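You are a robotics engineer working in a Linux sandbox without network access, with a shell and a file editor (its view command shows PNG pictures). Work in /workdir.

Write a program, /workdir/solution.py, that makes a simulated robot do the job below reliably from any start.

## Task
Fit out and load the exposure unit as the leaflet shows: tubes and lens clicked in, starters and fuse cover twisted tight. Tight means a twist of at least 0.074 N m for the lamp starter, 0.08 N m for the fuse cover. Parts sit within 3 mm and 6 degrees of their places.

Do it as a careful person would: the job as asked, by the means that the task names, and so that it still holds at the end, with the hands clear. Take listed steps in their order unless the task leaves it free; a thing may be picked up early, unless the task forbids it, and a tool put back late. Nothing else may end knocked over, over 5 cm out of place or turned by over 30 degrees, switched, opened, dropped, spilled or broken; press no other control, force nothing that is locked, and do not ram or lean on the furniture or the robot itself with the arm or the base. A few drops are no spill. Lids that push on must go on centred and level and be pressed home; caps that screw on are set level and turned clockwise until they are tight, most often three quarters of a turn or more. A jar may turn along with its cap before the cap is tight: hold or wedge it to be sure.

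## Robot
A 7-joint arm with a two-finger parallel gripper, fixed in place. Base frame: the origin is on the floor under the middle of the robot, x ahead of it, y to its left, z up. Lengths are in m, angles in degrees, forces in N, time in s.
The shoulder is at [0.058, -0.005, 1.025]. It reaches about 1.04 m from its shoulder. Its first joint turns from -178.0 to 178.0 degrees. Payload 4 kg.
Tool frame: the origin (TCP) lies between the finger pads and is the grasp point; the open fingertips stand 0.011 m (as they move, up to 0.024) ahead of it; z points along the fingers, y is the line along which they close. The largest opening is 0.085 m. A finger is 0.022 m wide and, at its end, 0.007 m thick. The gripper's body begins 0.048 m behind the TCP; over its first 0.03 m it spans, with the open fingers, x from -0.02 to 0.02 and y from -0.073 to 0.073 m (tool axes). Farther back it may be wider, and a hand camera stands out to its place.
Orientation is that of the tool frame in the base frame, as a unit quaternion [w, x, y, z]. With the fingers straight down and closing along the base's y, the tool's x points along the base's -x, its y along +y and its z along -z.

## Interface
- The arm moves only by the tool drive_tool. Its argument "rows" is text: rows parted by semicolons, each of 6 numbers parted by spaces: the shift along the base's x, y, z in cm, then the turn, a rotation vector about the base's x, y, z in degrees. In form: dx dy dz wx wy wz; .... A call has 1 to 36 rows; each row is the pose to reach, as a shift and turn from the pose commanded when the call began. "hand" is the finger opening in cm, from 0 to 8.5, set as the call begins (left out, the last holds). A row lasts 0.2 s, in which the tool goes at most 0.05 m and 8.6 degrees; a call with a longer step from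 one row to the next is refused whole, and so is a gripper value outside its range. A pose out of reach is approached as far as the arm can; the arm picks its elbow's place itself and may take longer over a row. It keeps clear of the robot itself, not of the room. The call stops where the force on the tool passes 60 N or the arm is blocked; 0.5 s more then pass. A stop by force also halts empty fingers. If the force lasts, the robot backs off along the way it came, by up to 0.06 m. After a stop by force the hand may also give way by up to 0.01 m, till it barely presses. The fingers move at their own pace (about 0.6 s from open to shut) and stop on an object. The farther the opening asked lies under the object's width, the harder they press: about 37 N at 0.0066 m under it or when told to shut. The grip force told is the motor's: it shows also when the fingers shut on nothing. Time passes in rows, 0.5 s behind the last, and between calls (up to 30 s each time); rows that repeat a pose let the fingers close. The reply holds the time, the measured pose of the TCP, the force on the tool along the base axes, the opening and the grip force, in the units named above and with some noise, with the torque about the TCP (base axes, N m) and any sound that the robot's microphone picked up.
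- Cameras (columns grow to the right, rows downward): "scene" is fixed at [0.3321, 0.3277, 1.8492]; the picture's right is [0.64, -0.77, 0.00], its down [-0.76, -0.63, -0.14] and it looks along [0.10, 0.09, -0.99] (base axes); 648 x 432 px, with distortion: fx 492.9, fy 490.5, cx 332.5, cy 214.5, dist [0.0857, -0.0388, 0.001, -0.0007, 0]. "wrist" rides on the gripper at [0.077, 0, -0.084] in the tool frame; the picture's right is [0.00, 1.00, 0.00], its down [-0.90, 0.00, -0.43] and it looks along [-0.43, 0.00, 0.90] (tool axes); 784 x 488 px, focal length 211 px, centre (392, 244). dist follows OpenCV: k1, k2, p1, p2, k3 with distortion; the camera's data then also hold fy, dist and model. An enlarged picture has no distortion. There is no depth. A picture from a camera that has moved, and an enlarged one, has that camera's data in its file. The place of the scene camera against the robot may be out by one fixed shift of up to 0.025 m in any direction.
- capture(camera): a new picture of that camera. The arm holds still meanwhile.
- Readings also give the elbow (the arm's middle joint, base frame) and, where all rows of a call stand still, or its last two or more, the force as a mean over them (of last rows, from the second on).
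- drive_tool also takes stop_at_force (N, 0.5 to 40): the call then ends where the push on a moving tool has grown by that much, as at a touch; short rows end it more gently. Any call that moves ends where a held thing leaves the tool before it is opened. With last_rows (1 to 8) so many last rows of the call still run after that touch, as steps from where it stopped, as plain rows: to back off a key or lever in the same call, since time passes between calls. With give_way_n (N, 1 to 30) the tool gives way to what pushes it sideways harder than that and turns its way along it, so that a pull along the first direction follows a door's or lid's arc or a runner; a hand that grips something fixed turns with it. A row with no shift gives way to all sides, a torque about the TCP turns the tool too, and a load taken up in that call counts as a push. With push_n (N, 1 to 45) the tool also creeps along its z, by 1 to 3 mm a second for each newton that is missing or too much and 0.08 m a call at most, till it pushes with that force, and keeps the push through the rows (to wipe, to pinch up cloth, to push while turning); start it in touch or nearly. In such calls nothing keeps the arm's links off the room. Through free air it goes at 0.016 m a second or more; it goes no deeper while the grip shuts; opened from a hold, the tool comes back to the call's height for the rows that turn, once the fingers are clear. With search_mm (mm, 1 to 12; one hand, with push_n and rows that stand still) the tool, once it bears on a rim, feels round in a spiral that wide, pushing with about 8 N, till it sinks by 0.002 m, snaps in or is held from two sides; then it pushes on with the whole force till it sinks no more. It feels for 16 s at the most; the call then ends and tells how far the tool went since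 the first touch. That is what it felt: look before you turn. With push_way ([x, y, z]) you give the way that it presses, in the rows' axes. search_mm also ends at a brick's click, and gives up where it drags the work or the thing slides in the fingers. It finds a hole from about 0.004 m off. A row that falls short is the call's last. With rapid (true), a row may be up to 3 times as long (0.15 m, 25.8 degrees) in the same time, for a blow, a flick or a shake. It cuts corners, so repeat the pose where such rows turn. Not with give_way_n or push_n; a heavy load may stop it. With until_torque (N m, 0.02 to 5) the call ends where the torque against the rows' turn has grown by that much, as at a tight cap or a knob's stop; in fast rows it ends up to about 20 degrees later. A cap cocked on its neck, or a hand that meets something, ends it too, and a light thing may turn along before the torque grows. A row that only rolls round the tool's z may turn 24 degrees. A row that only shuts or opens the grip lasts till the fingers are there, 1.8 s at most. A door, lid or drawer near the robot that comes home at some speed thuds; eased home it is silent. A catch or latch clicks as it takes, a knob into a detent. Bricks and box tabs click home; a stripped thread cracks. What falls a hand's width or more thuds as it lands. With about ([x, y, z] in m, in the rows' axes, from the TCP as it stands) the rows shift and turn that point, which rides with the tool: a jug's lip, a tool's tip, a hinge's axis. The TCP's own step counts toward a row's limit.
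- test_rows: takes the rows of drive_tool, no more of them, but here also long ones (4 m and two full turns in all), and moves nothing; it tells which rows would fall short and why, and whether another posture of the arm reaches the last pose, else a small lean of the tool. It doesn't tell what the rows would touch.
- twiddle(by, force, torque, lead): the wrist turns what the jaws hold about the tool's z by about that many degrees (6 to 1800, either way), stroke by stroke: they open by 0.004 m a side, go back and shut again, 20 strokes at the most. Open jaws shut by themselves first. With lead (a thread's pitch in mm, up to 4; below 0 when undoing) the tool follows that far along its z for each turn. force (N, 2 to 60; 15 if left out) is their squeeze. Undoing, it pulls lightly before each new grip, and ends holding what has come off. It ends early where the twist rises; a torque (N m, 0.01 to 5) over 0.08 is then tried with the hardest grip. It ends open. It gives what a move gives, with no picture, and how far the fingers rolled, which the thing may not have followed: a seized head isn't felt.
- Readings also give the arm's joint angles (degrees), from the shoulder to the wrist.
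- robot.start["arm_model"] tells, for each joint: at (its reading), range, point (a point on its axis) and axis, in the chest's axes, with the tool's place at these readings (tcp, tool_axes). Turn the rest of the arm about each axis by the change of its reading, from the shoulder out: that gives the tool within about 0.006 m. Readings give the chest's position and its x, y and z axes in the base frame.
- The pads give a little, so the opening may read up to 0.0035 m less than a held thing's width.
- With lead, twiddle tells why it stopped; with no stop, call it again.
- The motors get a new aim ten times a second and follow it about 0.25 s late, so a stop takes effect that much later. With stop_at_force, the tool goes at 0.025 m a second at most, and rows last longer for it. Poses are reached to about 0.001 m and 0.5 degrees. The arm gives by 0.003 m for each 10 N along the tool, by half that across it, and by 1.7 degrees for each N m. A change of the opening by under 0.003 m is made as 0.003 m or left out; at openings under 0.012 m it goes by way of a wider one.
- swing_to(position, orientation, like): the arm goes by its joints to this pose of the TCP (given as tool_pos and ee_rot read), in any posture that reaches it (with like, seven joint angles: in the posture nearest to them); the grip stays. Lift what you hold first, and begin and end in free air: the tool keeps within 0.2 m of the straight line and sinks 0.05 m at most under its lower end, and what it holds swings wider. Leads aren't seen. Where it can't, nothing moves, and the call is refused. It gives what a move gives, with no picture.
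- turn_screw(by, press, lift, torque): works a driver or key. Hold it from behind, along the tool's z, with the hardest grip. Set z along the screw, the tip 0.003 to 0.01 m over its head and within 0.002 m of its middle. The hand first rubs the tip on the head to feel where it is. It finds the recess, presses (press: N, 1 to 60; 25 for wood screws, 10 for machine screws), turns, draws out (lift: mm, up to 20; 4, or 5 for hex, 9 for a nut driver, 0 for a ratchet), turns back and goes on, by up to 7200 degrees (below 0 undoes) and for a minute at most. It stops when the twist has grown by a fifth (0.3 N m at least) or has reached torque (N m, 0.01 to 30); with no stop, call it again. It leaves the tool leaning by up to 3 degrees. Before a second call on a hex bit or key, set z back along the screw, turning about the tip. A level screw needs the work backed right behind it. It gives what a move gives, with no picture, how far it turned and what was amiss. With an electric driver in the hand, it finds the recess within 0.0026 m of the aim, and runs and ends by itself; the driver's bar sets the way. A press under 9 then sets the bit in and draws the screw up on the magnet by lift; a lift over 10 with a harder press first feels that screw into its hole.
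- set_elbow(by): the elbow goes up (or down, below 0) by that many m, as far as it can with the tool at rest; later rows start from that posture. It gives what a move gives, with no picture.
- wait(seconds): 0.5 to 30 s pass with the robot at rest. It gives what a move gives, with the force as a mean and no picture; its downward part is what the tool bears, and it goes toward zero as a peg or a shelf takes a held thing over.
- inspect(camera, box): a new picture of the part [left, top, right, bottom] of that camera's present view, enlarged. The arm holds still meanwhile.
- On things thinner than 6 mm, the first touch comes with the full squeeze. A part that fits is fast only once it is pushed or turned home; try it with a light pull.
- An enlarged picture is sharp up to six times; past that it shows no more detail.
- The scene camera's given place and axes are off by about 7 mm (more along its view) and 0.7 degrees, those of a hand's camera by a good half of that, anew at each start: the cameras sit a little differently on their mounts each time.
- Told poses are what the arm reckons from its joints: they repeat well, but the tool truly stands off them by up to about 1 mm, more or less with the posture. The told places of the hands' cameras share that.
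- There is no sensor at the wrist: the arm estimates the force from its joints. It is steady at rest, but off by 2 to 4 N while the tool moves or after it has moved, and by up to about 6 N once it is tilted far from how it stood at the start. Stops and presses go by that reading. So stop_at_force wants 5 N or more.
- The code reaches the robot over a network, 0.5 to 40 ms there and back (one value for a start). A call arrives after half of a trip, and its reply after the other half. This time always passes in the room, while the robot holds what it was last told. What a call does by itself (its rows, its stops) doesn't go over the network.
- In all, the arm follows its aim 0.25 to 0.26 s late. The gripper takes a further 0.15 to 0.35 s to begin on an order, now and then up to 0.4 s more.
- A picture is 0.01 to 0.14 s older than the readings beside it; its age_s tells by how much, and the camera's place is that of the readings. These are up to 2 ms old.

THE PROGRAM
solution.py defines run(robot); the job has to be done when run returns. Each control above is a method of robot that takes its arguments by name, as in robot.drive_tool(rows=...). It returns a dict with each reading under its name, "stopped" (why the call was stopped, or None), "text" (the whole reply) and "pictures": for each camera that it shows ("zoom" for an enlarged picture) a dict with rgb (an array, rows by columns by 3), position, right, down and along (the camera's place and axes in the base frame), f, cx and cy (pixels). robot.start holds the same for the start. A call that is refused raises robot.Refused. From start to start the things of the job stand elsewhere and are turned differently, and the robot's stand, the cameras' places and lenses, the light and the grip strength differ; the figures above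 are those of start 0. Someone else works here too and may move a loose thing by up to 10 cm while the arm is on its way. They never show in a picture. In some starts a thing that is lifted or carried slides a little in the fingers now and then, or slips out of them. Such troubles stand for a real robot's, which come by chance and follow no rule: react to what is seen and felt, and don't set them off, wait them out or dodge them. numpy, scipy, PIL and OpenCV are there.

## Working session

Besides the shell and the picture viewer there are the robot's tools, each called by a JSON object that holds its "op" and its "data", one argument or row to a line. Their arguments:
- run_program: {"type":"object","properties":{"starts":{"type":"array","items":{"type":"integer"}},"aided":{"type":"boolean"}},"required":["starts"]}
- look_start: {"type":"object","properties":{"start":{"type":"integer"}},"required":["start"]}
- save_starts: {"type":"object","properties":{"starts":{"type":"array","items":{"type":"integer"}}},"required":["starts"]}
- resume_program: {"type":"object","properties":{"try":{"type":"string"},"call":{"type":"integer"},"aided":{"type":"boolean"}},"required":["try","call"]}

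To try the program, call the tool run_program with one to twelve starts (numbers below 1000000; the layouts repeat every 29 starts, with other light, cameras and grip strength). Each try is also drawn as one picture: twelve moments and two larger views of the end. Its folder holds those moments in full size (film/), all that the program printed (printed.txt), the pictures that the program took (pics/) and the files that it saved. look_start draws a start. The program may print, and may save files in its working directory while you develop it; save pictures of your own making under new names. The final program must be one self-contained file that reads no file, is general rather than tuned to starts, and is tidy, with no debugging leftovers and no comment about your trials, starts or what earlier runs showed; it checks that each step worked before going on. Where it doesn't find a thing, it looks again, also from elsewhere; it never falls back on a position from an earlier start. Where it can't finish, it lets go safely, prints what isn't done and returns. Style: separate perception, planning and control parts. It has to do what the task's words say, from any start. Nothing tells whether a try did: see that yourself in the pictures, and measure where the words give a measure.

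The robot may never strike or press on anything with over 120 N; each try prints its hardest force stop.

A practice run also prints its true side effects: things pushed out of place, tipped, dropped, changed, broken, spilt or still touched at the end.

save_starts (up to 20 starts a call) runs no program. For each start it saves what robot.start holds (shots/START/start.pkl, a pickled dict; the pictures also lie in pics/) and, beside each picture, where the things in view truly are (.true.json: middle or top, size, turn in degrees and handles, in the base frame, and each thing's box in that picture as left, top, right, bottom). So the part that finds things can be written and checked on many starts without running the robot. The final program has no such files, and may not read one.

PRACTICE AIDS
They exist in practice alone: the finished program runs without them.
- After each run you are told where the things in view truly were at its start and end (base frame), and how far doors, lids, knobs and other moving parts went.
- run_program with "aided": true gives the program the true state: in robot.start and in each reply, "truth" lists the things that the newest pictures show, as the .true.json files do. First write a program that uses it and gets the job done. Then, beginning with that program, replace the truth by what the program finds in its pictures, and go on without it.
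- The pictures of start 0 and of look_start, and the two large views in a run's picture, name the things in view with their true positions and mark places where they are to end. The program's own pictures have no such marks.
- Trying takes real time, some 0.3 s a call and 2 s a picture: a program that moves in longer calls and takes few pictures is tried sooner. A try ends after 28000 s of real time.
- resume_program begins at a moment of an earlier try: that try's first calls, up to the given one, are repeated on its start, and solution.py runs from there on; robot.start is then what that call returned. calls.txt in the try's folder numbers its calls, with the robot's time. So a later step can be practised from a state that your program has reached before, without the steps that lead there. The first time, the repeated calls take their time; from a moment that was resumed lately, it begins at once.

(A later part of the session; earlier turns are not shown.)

View /workdir/tmp/m.png

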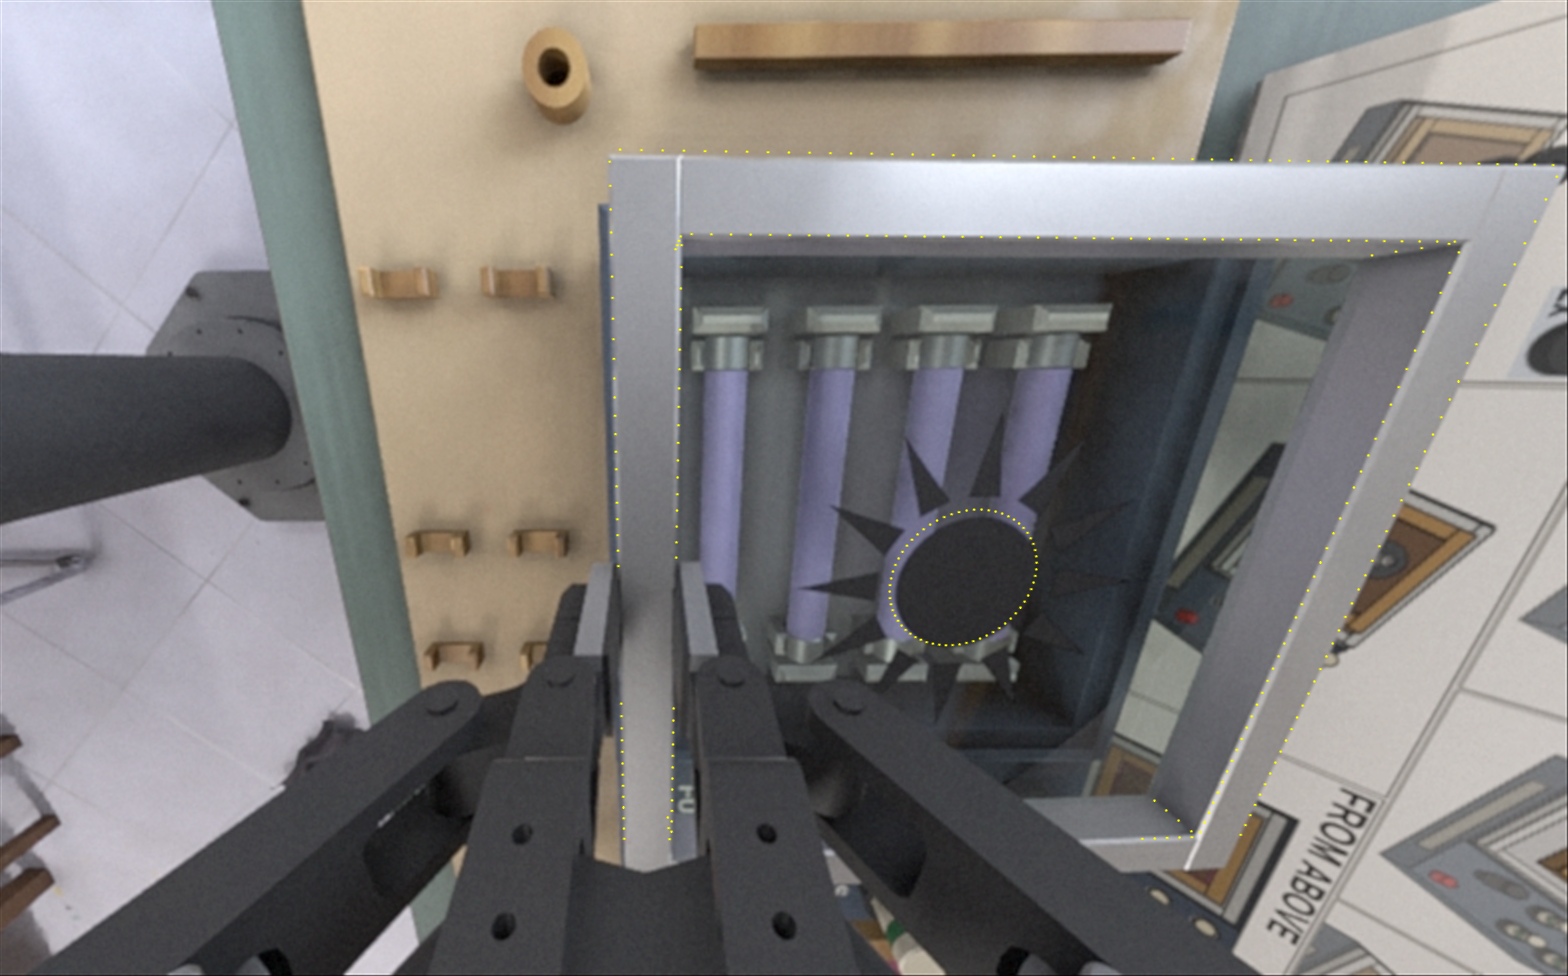

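```bash
cd /workdir; wc -l src/*.py dev/dbg.py; cat src/a_geometry.py src/b_models.py
```

```text
   266 src/a_geometry.py
   174 src/b_models.py
   492 src/c_perception.py
   474 src/d_planning.py
   251 src/e_control.py
   269 src/f_handling.py
    52 dev/dbg.py
  1978 total
"""Fits out and loads the UV exposure unit.

Lengths are in mm and angles in degrees; poses are 4 x 4 matrices in the robot's base frame.
The file has five parts: geometry, models, perception, planning and control.
"""
import contextlib
import copy
import re

import cv2
import numpy as np
from scipy.spatial.transform import Rotation

# =====================================================================================
# Geometry
# =====================================================================================

X, Y, Z = np.eye(3)


def shift(*vector):
    T = np.eye(4)
    T[:3, 3] = np.ravel(vector)
    return T


def spin(vector, about=(0, 0, 0)):
    """Turn by a rotation vector about a point."""
    T = np.eye(4)
    T[:3, :3] = Rotation.from_rotvec(np.radians(vector)).as_matrix()
    T[:3, 3] = about - T[:3, :3] @ about
    return T


def frame(x, y, z, origin):
    T = shift(origin)
    T[:3, :3] = Rotation.from_matrix(np.column_stack([x, y, z])).as_matrix()
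    return T


def inverse(T):
    return np.linalg.inv(T)


def apply(T, points):
    return np.asarray(points) @ T[:3, :3].T + T[:3, 3]


def place(T):
    return T[:3, 3]


def dot(a, b):
    return np.einsum('...i,...i', a, b)


def length(vectors):
    return np.sqrt(dot(vectors, vectors))


def normed(vectors):
    return vectors / np.maximum(length(vectors), 1e-9)[..., None]


def heading(vector):
    return np.degrees(np.arctan2(vector[1], vector[0]))


def angle(a, b):
    return np.degrees(np.arccos(np.clip(normed(a) @ normed(b), -1, 1)))


def wrapped(degrees, period=360):
    return (degrees + period / 2) % period - period / 2


def step_between(A, B):
    """Shift and rotation vector that lead from pose A to pose B."""
    turn = Rotation.from_matrix(B[:3, :3] @ A[:3, :3].T).as_rotvec()
    return np.r_[place(B) - place(A), np.degrees(turn)]


def stepped(T, step):
    return shift(step[:3]) @ spin(step[3:], place(T)) @ T


def aligning(a, b, about):
    """Shortest turn about a point that takes direction a to direction b."""
    return spin(normed(np.cross(a, b)) * angle(a, b), about)


def grid(*axes):
    return np.stack(np.meshgrid(*axes, indexing='ij'), -1).reshape(-1, len(axes))


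def spaced(low, high, spacing):
    return np.linspace(low, high, int(np.ceil((high - low) / spacing - 1e-9)) + 1)


def ball(centre, radius):
    """Some points on a sphere."""
    return centre + radius * normed(grid(*[[-1, 0, 1]] * 3))


def inside(region, point):
    return all(low <= value <= high for (low, high), value in zip(region, point))


class Solid:
    """A box or an upright cylinder, for collisions and for what hides what."""

    def __init__(self, pose, half, is_round=False):
        self.pose, self.half, self.is_round = pose, np.array(half, float), is_round

    @staticmethod
    def box(x, y, z):
        low, high = np.sort([x, y, z]).T
        return Solid(shift((low + high) / 2), (high - low) / 2)

    @staticmethod
    def post(radius, z, at=(0, 0)):
        return Solid(shift(*at, np.mean(z)), (radius, radius, (z[1] - z[0]) / 2), True)

    def moved(self, T):
        return Solid(T @ self.pose, self.half, self.is_round)

    def grown(self, margin):
        return Solid(self.pose, np.maximum(self.half + margin, 0.01), self.is_round)

    def local(self, points):
        return (points - place(self.pose)) @ self.pose[:3, :3]

    def distance(self, points):
        """Signed distance of points from the surface."""
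        p = np.abs(self.local(points))
        x, y, z = p[..., 0] - self.half[0], p[..., 1] - self.half[1], p[..., 2] - self.half[2]
        if self.is_round:
            x, y = np.hypot(p[..., 0], p[..., 1]) - self.half[0], -1e3
        outside = np.sqrt(np.maximum(x, 0) ** 2 + np.maximum(y, 0) ** 2 + np.maximum(z, 0) ** 2)
        return outside + np.minimum(np.maximum(np.maximum(x, y), z), 0)

    def shell(self, spacing):
        """Points spread over the surface."""
        if self.is_round:
            rim = spaced(0, 2 * np.pi, spacing / self.half[0])[1:]
            r, a, z = np.vstack([grid(self.half[:1], rim, spaced(-self.half[2], self.half[2], spacing)),
                                 grid(spaced(0, self.half[0], spacing)[:-1], rim[::2], self.half[2] * np.r_[-1, 1])]).T
            points = np.column_stack([r * np.cos(a), r * np.sin(a), z])
        else:
            points = grid(*(spaced(-h, h, spacing) for h in self.half))
            points = points[(np.abs(points) > self.half - 1e-6).any(1)]
        return apply(self.pose, points)


def moved(solids, T):
    return [solid.moved(T) for solid in solids]


def hidden(eye, points, solids):
    """Which of the points (one row each) have a solid between them and the eye."""
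    if not (len(solids) and len(points)):
        return np.zeros(len(points), bool)
    poses, half = np.array([s.pose for s in solids]), np.array([s.half for s in solids])
    rays, centres = points - eye, poses[:, :3, 3] - eye
    distance = length(centres)
    near_ray = centres @ normed(rays).T > np.sqrt(np.maximum(distance ** 2 - length(half) ** 2, 0))[:, None]
    which, ray = np.nonzero(near_ray | (distance < length(half))[:, None])
    start = -np.einsum('si,sij->sj', centres, poses[:, :3, :3])[which]
    way, half = np.einsum('ni,nij->nj', rays[ray], poses[which, :3, :3]) + 1e-9, half[which]
    ends = (-half - start) / way, (half - start) / way
    first, last = np.minimum(*ends).max(1), np.maximum(*ends).min(1)
    a, b = (way[:, :2] ** 2).sum(1), (way[:, :2] * start[:, :2]).sum(1)
    root = np.sqrt(np.maximum(b * b - a * ((start[:, :2] ** 2).sum(1) - half[:, 0] ** 2), 0))
    is_round = np.array([s.is_round for s in solids])[which]
    first = np.where(is_round, np.maximum(first, (-b - root) / a), first)
    last = np.where(is_round, np.minimum(last, (root - b) / a), last)
    return np.bincount(ray[(first < np.minimum(last - 1e-9, 1)) & (last > 0)], minlength=len(points)) > 0


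def gap(points, solids):
    """Smallest distance between the points (last axis but one) and the solids."""
    result = np.full(points.shape[:-2], 1e3)
    for solid in solids:
        result = np.minimum(result, solid.distance(points).min(-1))
    return result


def sweep(profile, sides=48, at=(0, 0), stretch=(0, 0), spacing=2.0):
    """Samples a surface made by sweeping a profile round the z axis.

    A profile row is (half width, z, paint of the band up to the next row); it runs up the outside.
    Four sides give a box, widened by stretch. Returns edge rows (point, tangent times length,
    the two face normals, whether it shows between two visible faces) and patches (point, normal,
    area, paint).
    """
    around = (np.arange(sides) - 0.5) * 2 * np.pi / sides
    corner = np.column_stack([np.cos(around), np.sin(around)]) / (np.cos(np.pi / 4) if sides == 4 else 1)
    rings = [np.column_stack([corner * (np.array(stretch) + row[0]) + at, np.full(sides, row[1])]) for row in profile]
    facing = np.column_stack([np.cos(around + np.pi / sides), np.sin(around + np.pi / sides)])
    normals = [normed(np.column_stack([facing * (b[1] - a[1]), np.full(sides, a[0] - b[0])]))
               for a, b in zip(profile, profile[1:])]
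    edges, patches = [], []

    def add_edge(a, b, one, other, marked):
        count = max(1, round(length(b - a) / spacing))
        edges.extend(np.r_[a + (b - a) * (k + 0.5) / count, (b - a) / count, one, other, marked] for k in range(count))

    for k, normal in enumerate(normals):
        low, high = rings[k], rings[k + 1]
        low_next, high_next = np.roll(low, -1, 0), np.roll(high, -1, 0)
        for i in range(sides):
            if k > 0:
                marked = profile[k][2] != profile[k - 1][2] or normal[i] @ normals[k - 1][i] < 0.5
                add_edge(low[i], low_next[i], normal[i], normals[k - 1][i], marked)
            for index, ring, ring_next in ((0, low, low_next), (-1, high, high_next)):
                if k == index % len(normals) and profile[index][0] > 0 and profile[index][2] != ANY:
                    add_edge(ring[i], ring_next[i], normal[i], normal[i], True)
            if abs(normal[i, 2]) < 0.9 and profile[k][2] != ANY:
                add_edge(low[i], high[i], normal[i], normal[i - 1], normal[i] @ normal[i - 1] < 0.5)
            rows = max(1, round(length(high[i] - low[i]) / spacing))
            for s in (np.arange(rows) + 0.5) / rows:
                a, b = low[i] + s * (high[i] - low[i]), low_next[i] + s * (high_next[i] - low_next[i])
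                count = max(1, round(length(b - a) / spacing))
                area = length(b - a) / count * length(high[i] - low[i]) / rows
                patches.extend(np.r_[a + (b - a) * (j + 0.5) / count, normal[i], area, profile[k][2]]
                               for j in range(count))
    return np.array(edges), np.array(patches)


class Shape:
    """How a rigid thing looks (swept surfaces) and the room that it takes (solids)."""

    def __init__(self, surfaces, solids):
        self.edges, patches = (np.vstack(rows) for rows in zip(*surfaces))
        self.solids, self.radius = solids, length(self.edges[:, :3]).max()
        self.cores = [solid.grown(-1.2) for solid in solids] if len(solids) > 1 else []
        self.levels = [(self.edges[:, :3] * self.edges[:, k:k + 3]).sum(1) for k in (6, 9)]
        patches = patches[patches[:, 7] != ANY]
        self.patches = patches[np.random.default_rng(0).choice(len(patches), 500, p=patches[:, 6] / patches[:, 6].sum())]
        self.patches[:, 6] = patches[:, 6].sum() / 500

    def squeezed(self, way, factor):
        """The shape as it looks when it is pressed together along a direction."""
        shape, S = copy.copy(self), np.eye(3) + (factor - 1) * np.outer(way, way)
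        shape.edges = np.c_[self.edges[:, :3] @ S, self.edges[:, 3:6] @ S, self.edges[:, 6:]]
        shape.patches = np.c_[self.patches[:, :3] @ S, self.patches[:, 3:]]
        shape.cores = [solid.grown(solid.half * [1, 1, 0] * (factor - 1) * 1.2) for solid in self.cores]
        return shape

    def outline(self, pose, eye):
        """Points and tangents of the edges that show from the eye."""
        eye, e = apply(inverse(pose), eye), self.edges
        one, other = (e[:, k:k + 3] @ eye > level for k, level in zip((6, 9), self.levels))
        e = e[(one != other) | (one & (e[:, 12] > 0))]
        e = e[~hidden(eye, e[:, :3], self.cores)]
        return apply(pose, e[:, :3]), e[:, 3:6] @ pose[:3, :3].T

    def skin(self, pose, eye):
        """Points, apparent areas and paints of the patches that show from the eye."""
        eye, p = apply(inverse(pose), eye), self.patches
        facing = (normed(eye - p[:, :3]) * p[:, 3:6]).sum(1)
        keep = facing > 0.15
        keep[keep] = ~hidden(eye, p[keep, :3], self.cores)
        return apply(pose, p[keep, :3]), (facing * p[:, 6])[keep], p[keep, 7].astype(int)


# =====================================================================================
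# Models. The bench frame has its origin in the middle of the lamp well, level with the board's top;
# x runs toward the control panel and y toward the leaflet.
# =====================================================================================

ANY, CREAM, GREEN, VIOLET, RED, PINK, BROWN, WOOD, DARK, IRON, METAL, WHITE, CHINA, BLUE, PLY, BAIZE = range(16)

# Each paint's log red/green, log blue/green and log brightness in white light, then their spreads.
PAINTS = np.array([[0, 0, 0, 1, 1, 2], [0.05, -0.135, 0.3, 0.035, 0.04, 0.4],
                   [-0.5, -0.41, -0.55, 0.2, 0.12, 0.45], [0.07, 0.25, 0.2, 0.05, 0.07, 0.5],
                   [1.1, -0.08, -0.4, 0.45, 0.16, 0.6], [0.8, 0.39, -0.25, 0.2, 0.13, 0.5],
                   [0.25, -0.22, -0.46, 0.05, 0.06, 0.35], [0.27, -0.43, -0.2, 0.08, 0.08, 0.5],
                   [0.02, -0.02, -0.7, 0.05, 0.07, 0.45], [-0.02, 0.05, -0.4, 0.04, 0.055, 0.45],
                   [0.05, -0.09, -0.1, 0.07, 0.11, 0.7], [0.01, -0.02, 0.35, 0.04, 0.055, 0.4],
                   [0.05, -0.1, 0.2, 0.05, 0.07, 0.45], [-0.1, 0.14, -0.6, 0.04, 0.05, 0.45],
                   [0.13, -0.22, 0, 0.035, 0.04, 0.6], [-0.11, -0.07, -0.1, 0.03, 0.035, 0.6]], np.float32)

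SOCKETS = [(181, 75), (131, 75), (181, 25), (131, 25)]
POST, STUB, HOLDER = (136, -50), (185, -75), (-153.5, -120.4)
CLIP_ROWS = [60, -60, 20, -20]
TABLE, WELL, PANEL = -12, 7, 48
BOARD_X, BOARD_Y = (-398.5, 501.5), (-210, 120)


def square_frame(outer, inner, z):
    return [Solid.box(*sides, z) for s in (-1, 1)
            for sides in [((-outer, outer), (s * inner, s * outer)), ((s * inner, s * outer), (-outer, outer))]]


def unit_shape():
    body = sweep([(104, 2.5, BLUE), (104, PANEL, BLUE), (60, PANEL, ANY)], 4, (51, 0), (51, 0), 4)
    surfaces = [[rows[(rows[:, 0] > 108) | (rows[:, 2] < 40)] for rows in body],
                sweep([(104, PANEL, ANY), (104, 52, BLUE), (101.3, 54.4, BLUE), (100, 54.4, BLUE), (98.2, 52, BLUE),
                       (98.2, PANEL, BLUE), (90, PANEL, BLUE), (90, WELL, METAL), (0, WELL, METAL)], 4, spacing=4),
                sweep([(9, PANEL, DARK), (9, 72.2, DARK), (5.25, 72.2, DARK)], 32, POST),
                sweep([(5.5, PANEL, WHITE), (5.5, 55.2, WHITE), (0, 55.2, WHITE)], 24, STUB)]
    surfaces += [sweep([(15, PANEL, DARK), (15, 56.2, DARK), (11.25, 56.2, DARK)], 32, at) for at in SOCKETS]
    solids = square_frame(104, 90, (0, PANEL)) + square_frame(104, 98, (PANEL - 4, 54.4))
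    solids += [Solid.box((100, 206), (-104, 104), (0, PANEL)), Solid.box((-95, 95), (-95, 95), (0, WELL)),
               Solid.post(9, (40, 72.2), POST), Solid.post(5.5, (40, 57), STUB)]
    solids += [Solid.post(15, (40, 56.2), at) for at in SOCKETS]
    solids += [Solid.box((side * 56, side * 77), (-73, 73), (0, 28)) for side in (-1, 1)]
    solids += [Solid.box((side * 69, side * 77), (-73, 73), (0, 36)) for side in (-1, 1)]
    return Shape(surfaces, solids)


def board_shape():
    middle, half = np.mean([BOARD_X, BOARD_Y], 1), np.ptp([BOARD_X, BOARD_Y], axis=1) / 2
    surfaces = [sweep([(100, TABLE, PLY), (100, 0, PLY), (0, 0, PLY)], 4, middle, half - 100, 10),
                sweep([(11, 0, WOOD), (11, 14, WOOD), (5.7, 14, WOOD)], 32, HOLDER)]
    solids = [Solid.box(BOARD_X, BOARD_Y, (TABLE - 5, 0)), Solid.post(11, (-5, 14), HOLDER)]
    solids += [Solid.box((x - 4.5, x + 4.5), (y + side * 8, y + side * 14), (-5, 12))
               for x in (-88, 22, 82, 192) for y in (-140, -187) for side in (-1, 1)]
    return Shape(surfaces, solids)


UNIT, BOARD = unit_shape(), board_shape()
TABLE_TOP = Solid.box((-600, 900), (-265, 700), (-60, TABLE))
KEEP_OUT = [Solid(shift(65, 122, 0) @ spin(-29 * X) @ shift(0, 50, 150), (270, 50, 170)),
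            Solid.box((620, 900), (-265, 700), (-60, 70))]


class Kind:
    """A sort of loose part. Its z axis points up when it is fitted; a tube's runs along the tube.

    keys: the paints that give it away. levels: the heights over the ground at which they show.
    perch: how far over the ground it rests.
    """

    def __init__(self, name, count, keys, levels, profile, sides=48, extra=(), solids=None, perch=0.0):
        self.name, self.count, self.keys, self.levels, self.perch = name, count, keys, levels, perch
        self.square = sides == 4
        self.radius, self.half = max(row[0] for row in profile), -min(row[1] for row in profile)
        self.shape = Shape([sweep(profile, sides, spacing=4 if self.half > 20 or self.square else 1.5), *extra],
                           solids or [Solid.post(self.radius, (-self.half, self.half))])


def tray(outer, inner, half, floor):
    return square_frame(outer, inner, (-half, half)) + [Solid.box((-outer, outer), (-outer, outer), (-half, floor))]


TUBE = Kind('lamp tube', 4, [VIOLET], [14],
            [(0, -67.7, METAL), (7.9, -67.7, METAL), (7.9, -55.7, VIOLET), (7.9, 55.7, METAL), (7.9, 67.7, METAL),
             (0, 67.7, METAL)])
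STARTER = Kind('lamp starter', 4, [GREEN, GREEN, CREAM], [14, 30],
               [(0, -17, CREAM), (9.5, -17, CREAM), (10.7, -15.7, CREAM), (10.7, 3.1, GREEN), (10.7, 9.9, CREAM),
                (10.7, 15.9, CREAM), (9.6, 17, CREAM), (0, 17, CREAM)])
FUSE = Kind('fuse', 1, [WHITE], [7, 22, 37],
            [(0, -19, WHITE), (4.2, -19, METAL), (5.1, -18, METAL), (5.1, -10.1, CHINA), (5.1, 10.1, METAL),
             (5.1, 18, METAL), (4.2, 19, WHITE), (0, 19, WHITE)], 32)
LENS = Kind('pilot lens', 1, [RED], [14],
            [(0, -10, RED), (10.5, -10, RED), (10.5, 2, RED), (9, 7, RED), (0, 10, RED)])
COVER = Kind('fuse cover', 1, [DARK], [20],
             [(9.7, -15, DARK), (13.9, -15, DARK), (13.9, 13, ANY), (12.1, 15, DARK), (0, 15, DARK)], 12)
GLASS = Kind('glass top', 1, [WHITE], [25],
             [(83, -8.5, ANY), (97, -8.5, WHITE), (97, 8.5, WHITE), (83, 8.5, WHITE), (83, -7, WHITE)], 4,
             [sweep([(21, -5.5, DARK), (0, -5.5, DARK)], 32)], tray(97, 83, 8.5, -5.3), perch=7.7)
SCREEN = Kind('coated screen', 1, [PINK], [2],
              [(0, -13, WOOD), (80, -13, WOOD), (80, 13, WOOD), (62, 13, WOOD), (62, -10.5, PINK), (0, -10.5, PINK)], 4,
              solids=tray(80, 62, 13, -11))
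PAD = Kind('pressure pad', 1, [BROWN], [28],
           [(0, -37, DARK), (58.7, -37, DARK), (58.7, -15.7, BROWN), (59, -9.2, BROWN), (0, -9.2, BROWN)], 4,
           [sweep([(7, -9.2, ANY), (7, -9, METAL), (7, 34.8, METAL), (0, 37.5, METAL)], 24)],
           [Solid.box((-59, 59), (-59, 59), (-37, -9.2)), Solid.post(7, (-20, 37))])
RING = Kind('ring weight', 2, [IRON], [14], [(7.85, -8, IRON), (26, -8, IRON), (26, 8, IRON), (7.85, 8, IRON)])
KINDS = [GLASS, SCREEN, PAD, TUBE, RING, STARTER, LENS, COVER, FUSE]
REVERSIBLE = (TUBE, FUSE, RING)


def resting_turns(kind):
    """The ways in which a part may lie about, as turns in the bench frame."""
    def round_about(tilts, count, span=360):
        return [spin(Z * a) @ spin(Y * tilt) for tilt in tilts for a in np.arange(count) * span / count]

    if kind.square:
        level = round_about([0], 18, 90)
        return level + ([T @ spin(way * 10) for T in level[::2] for way in (X, -X, Y, -Y)] if kind is PAD else [])
    if kind is TUBE:
        return round_about([90], 45, 180)
    if kind is RING:
        return [np.eye(4)] + round_about([22], 8) + round_about([90], 8, 180)
    if kind is FUSE:
        return [np.eye(4)] + round_about([90], 12, 180) + round_about([68], 12)
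    return round_about([0] if kind is LENS else [0, 180], 1) + round_about([90], 24) + round_about([65, 115], 12)


def ground(points):
    """Height of the broad surface under points of the bench frame."""
    x, y = points[..., 0], points[..., 1]
    on_board = (x > BOARD_X[0]) & (x < BOARD_X[1]) & (y > BOARD_Y[0]) & (y < BOARD_Y[1])
    on_unit = (np.abs(x - 51) < 155) & (np.abs(y) < 104)
    in_well = (np.abs(x) < 90) & (np.abs(y) < 90)
    return np.where(in_well, WELL, np.where(on_unit, PANEL, np.where(on_board, 0, TABLE)))


class Thing:
    """A loose part, and where it is believed to be."""

    def __init__(self, kind, pose, score=1.0):
        self.kind, self.pose, self.score, self.fitted = kind, pose, score, False

    @property
    def solids(self):
        return moved(self.kind.shape.solids, self.pose)


def finger_lead(opening):
    """How much farther the finger tips stand out than when the hand is wide open."""
    return np.sqrt(57.5 ** 2 - (37 - (85 - opening) / 2) ** 2) - 44


def link(a, b, half_width, half_thickness):
    """A bar in the hand's y-z plane from a to b."""
    a, b = np.r_[0, a], np.r_[0, b]
    along = normed(b - a)
    return Solid(frame(X, np.cross(along, X), along, (a + b) / 2), (half_width, half_thickness, length(b - a) / 2))


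def finger_solids(opening):
    half, lead, solids = opening / 2, finger_lead(opening), []
    for s in (-1, 1):
        solids += [Solid.box((-11, 11), (s * half, s * (half + 7)), (lead - 26.5, lead + 11)),
                   link((s * (half + 9), lead + 3), (s * (half + 13), lead - 28), 7, 4),
                   link((s * (half + 10), lead - 31), (s * (half + 31), lead - 38), 13.5, 8),
                   link((s * (half + 7), lead - 40), (s * 13, -78), 19.5, 6),
                   link((s * (half + 26), lead - 38), (s * (61 - (85 - opening) * 0.1), -87 + (85 - opening) * 0.26), 13.5, 6)]
    return solids


HAND_BODY = [Solid.box((-37.5, 37.5), (-43, 43), (-150, -65)), Solid.box((-14, 14), (-68, 68), (-96, -66)),
             Solid.box((-62, -35), (-30, 30), (-145, -98)), Solid.box((35, 80), (-46, 46), (-170, -135)),
             Solid.box((62, 102), (-23, 23), (-135, -76)), Solid.post(47, (-350, -150))]
```

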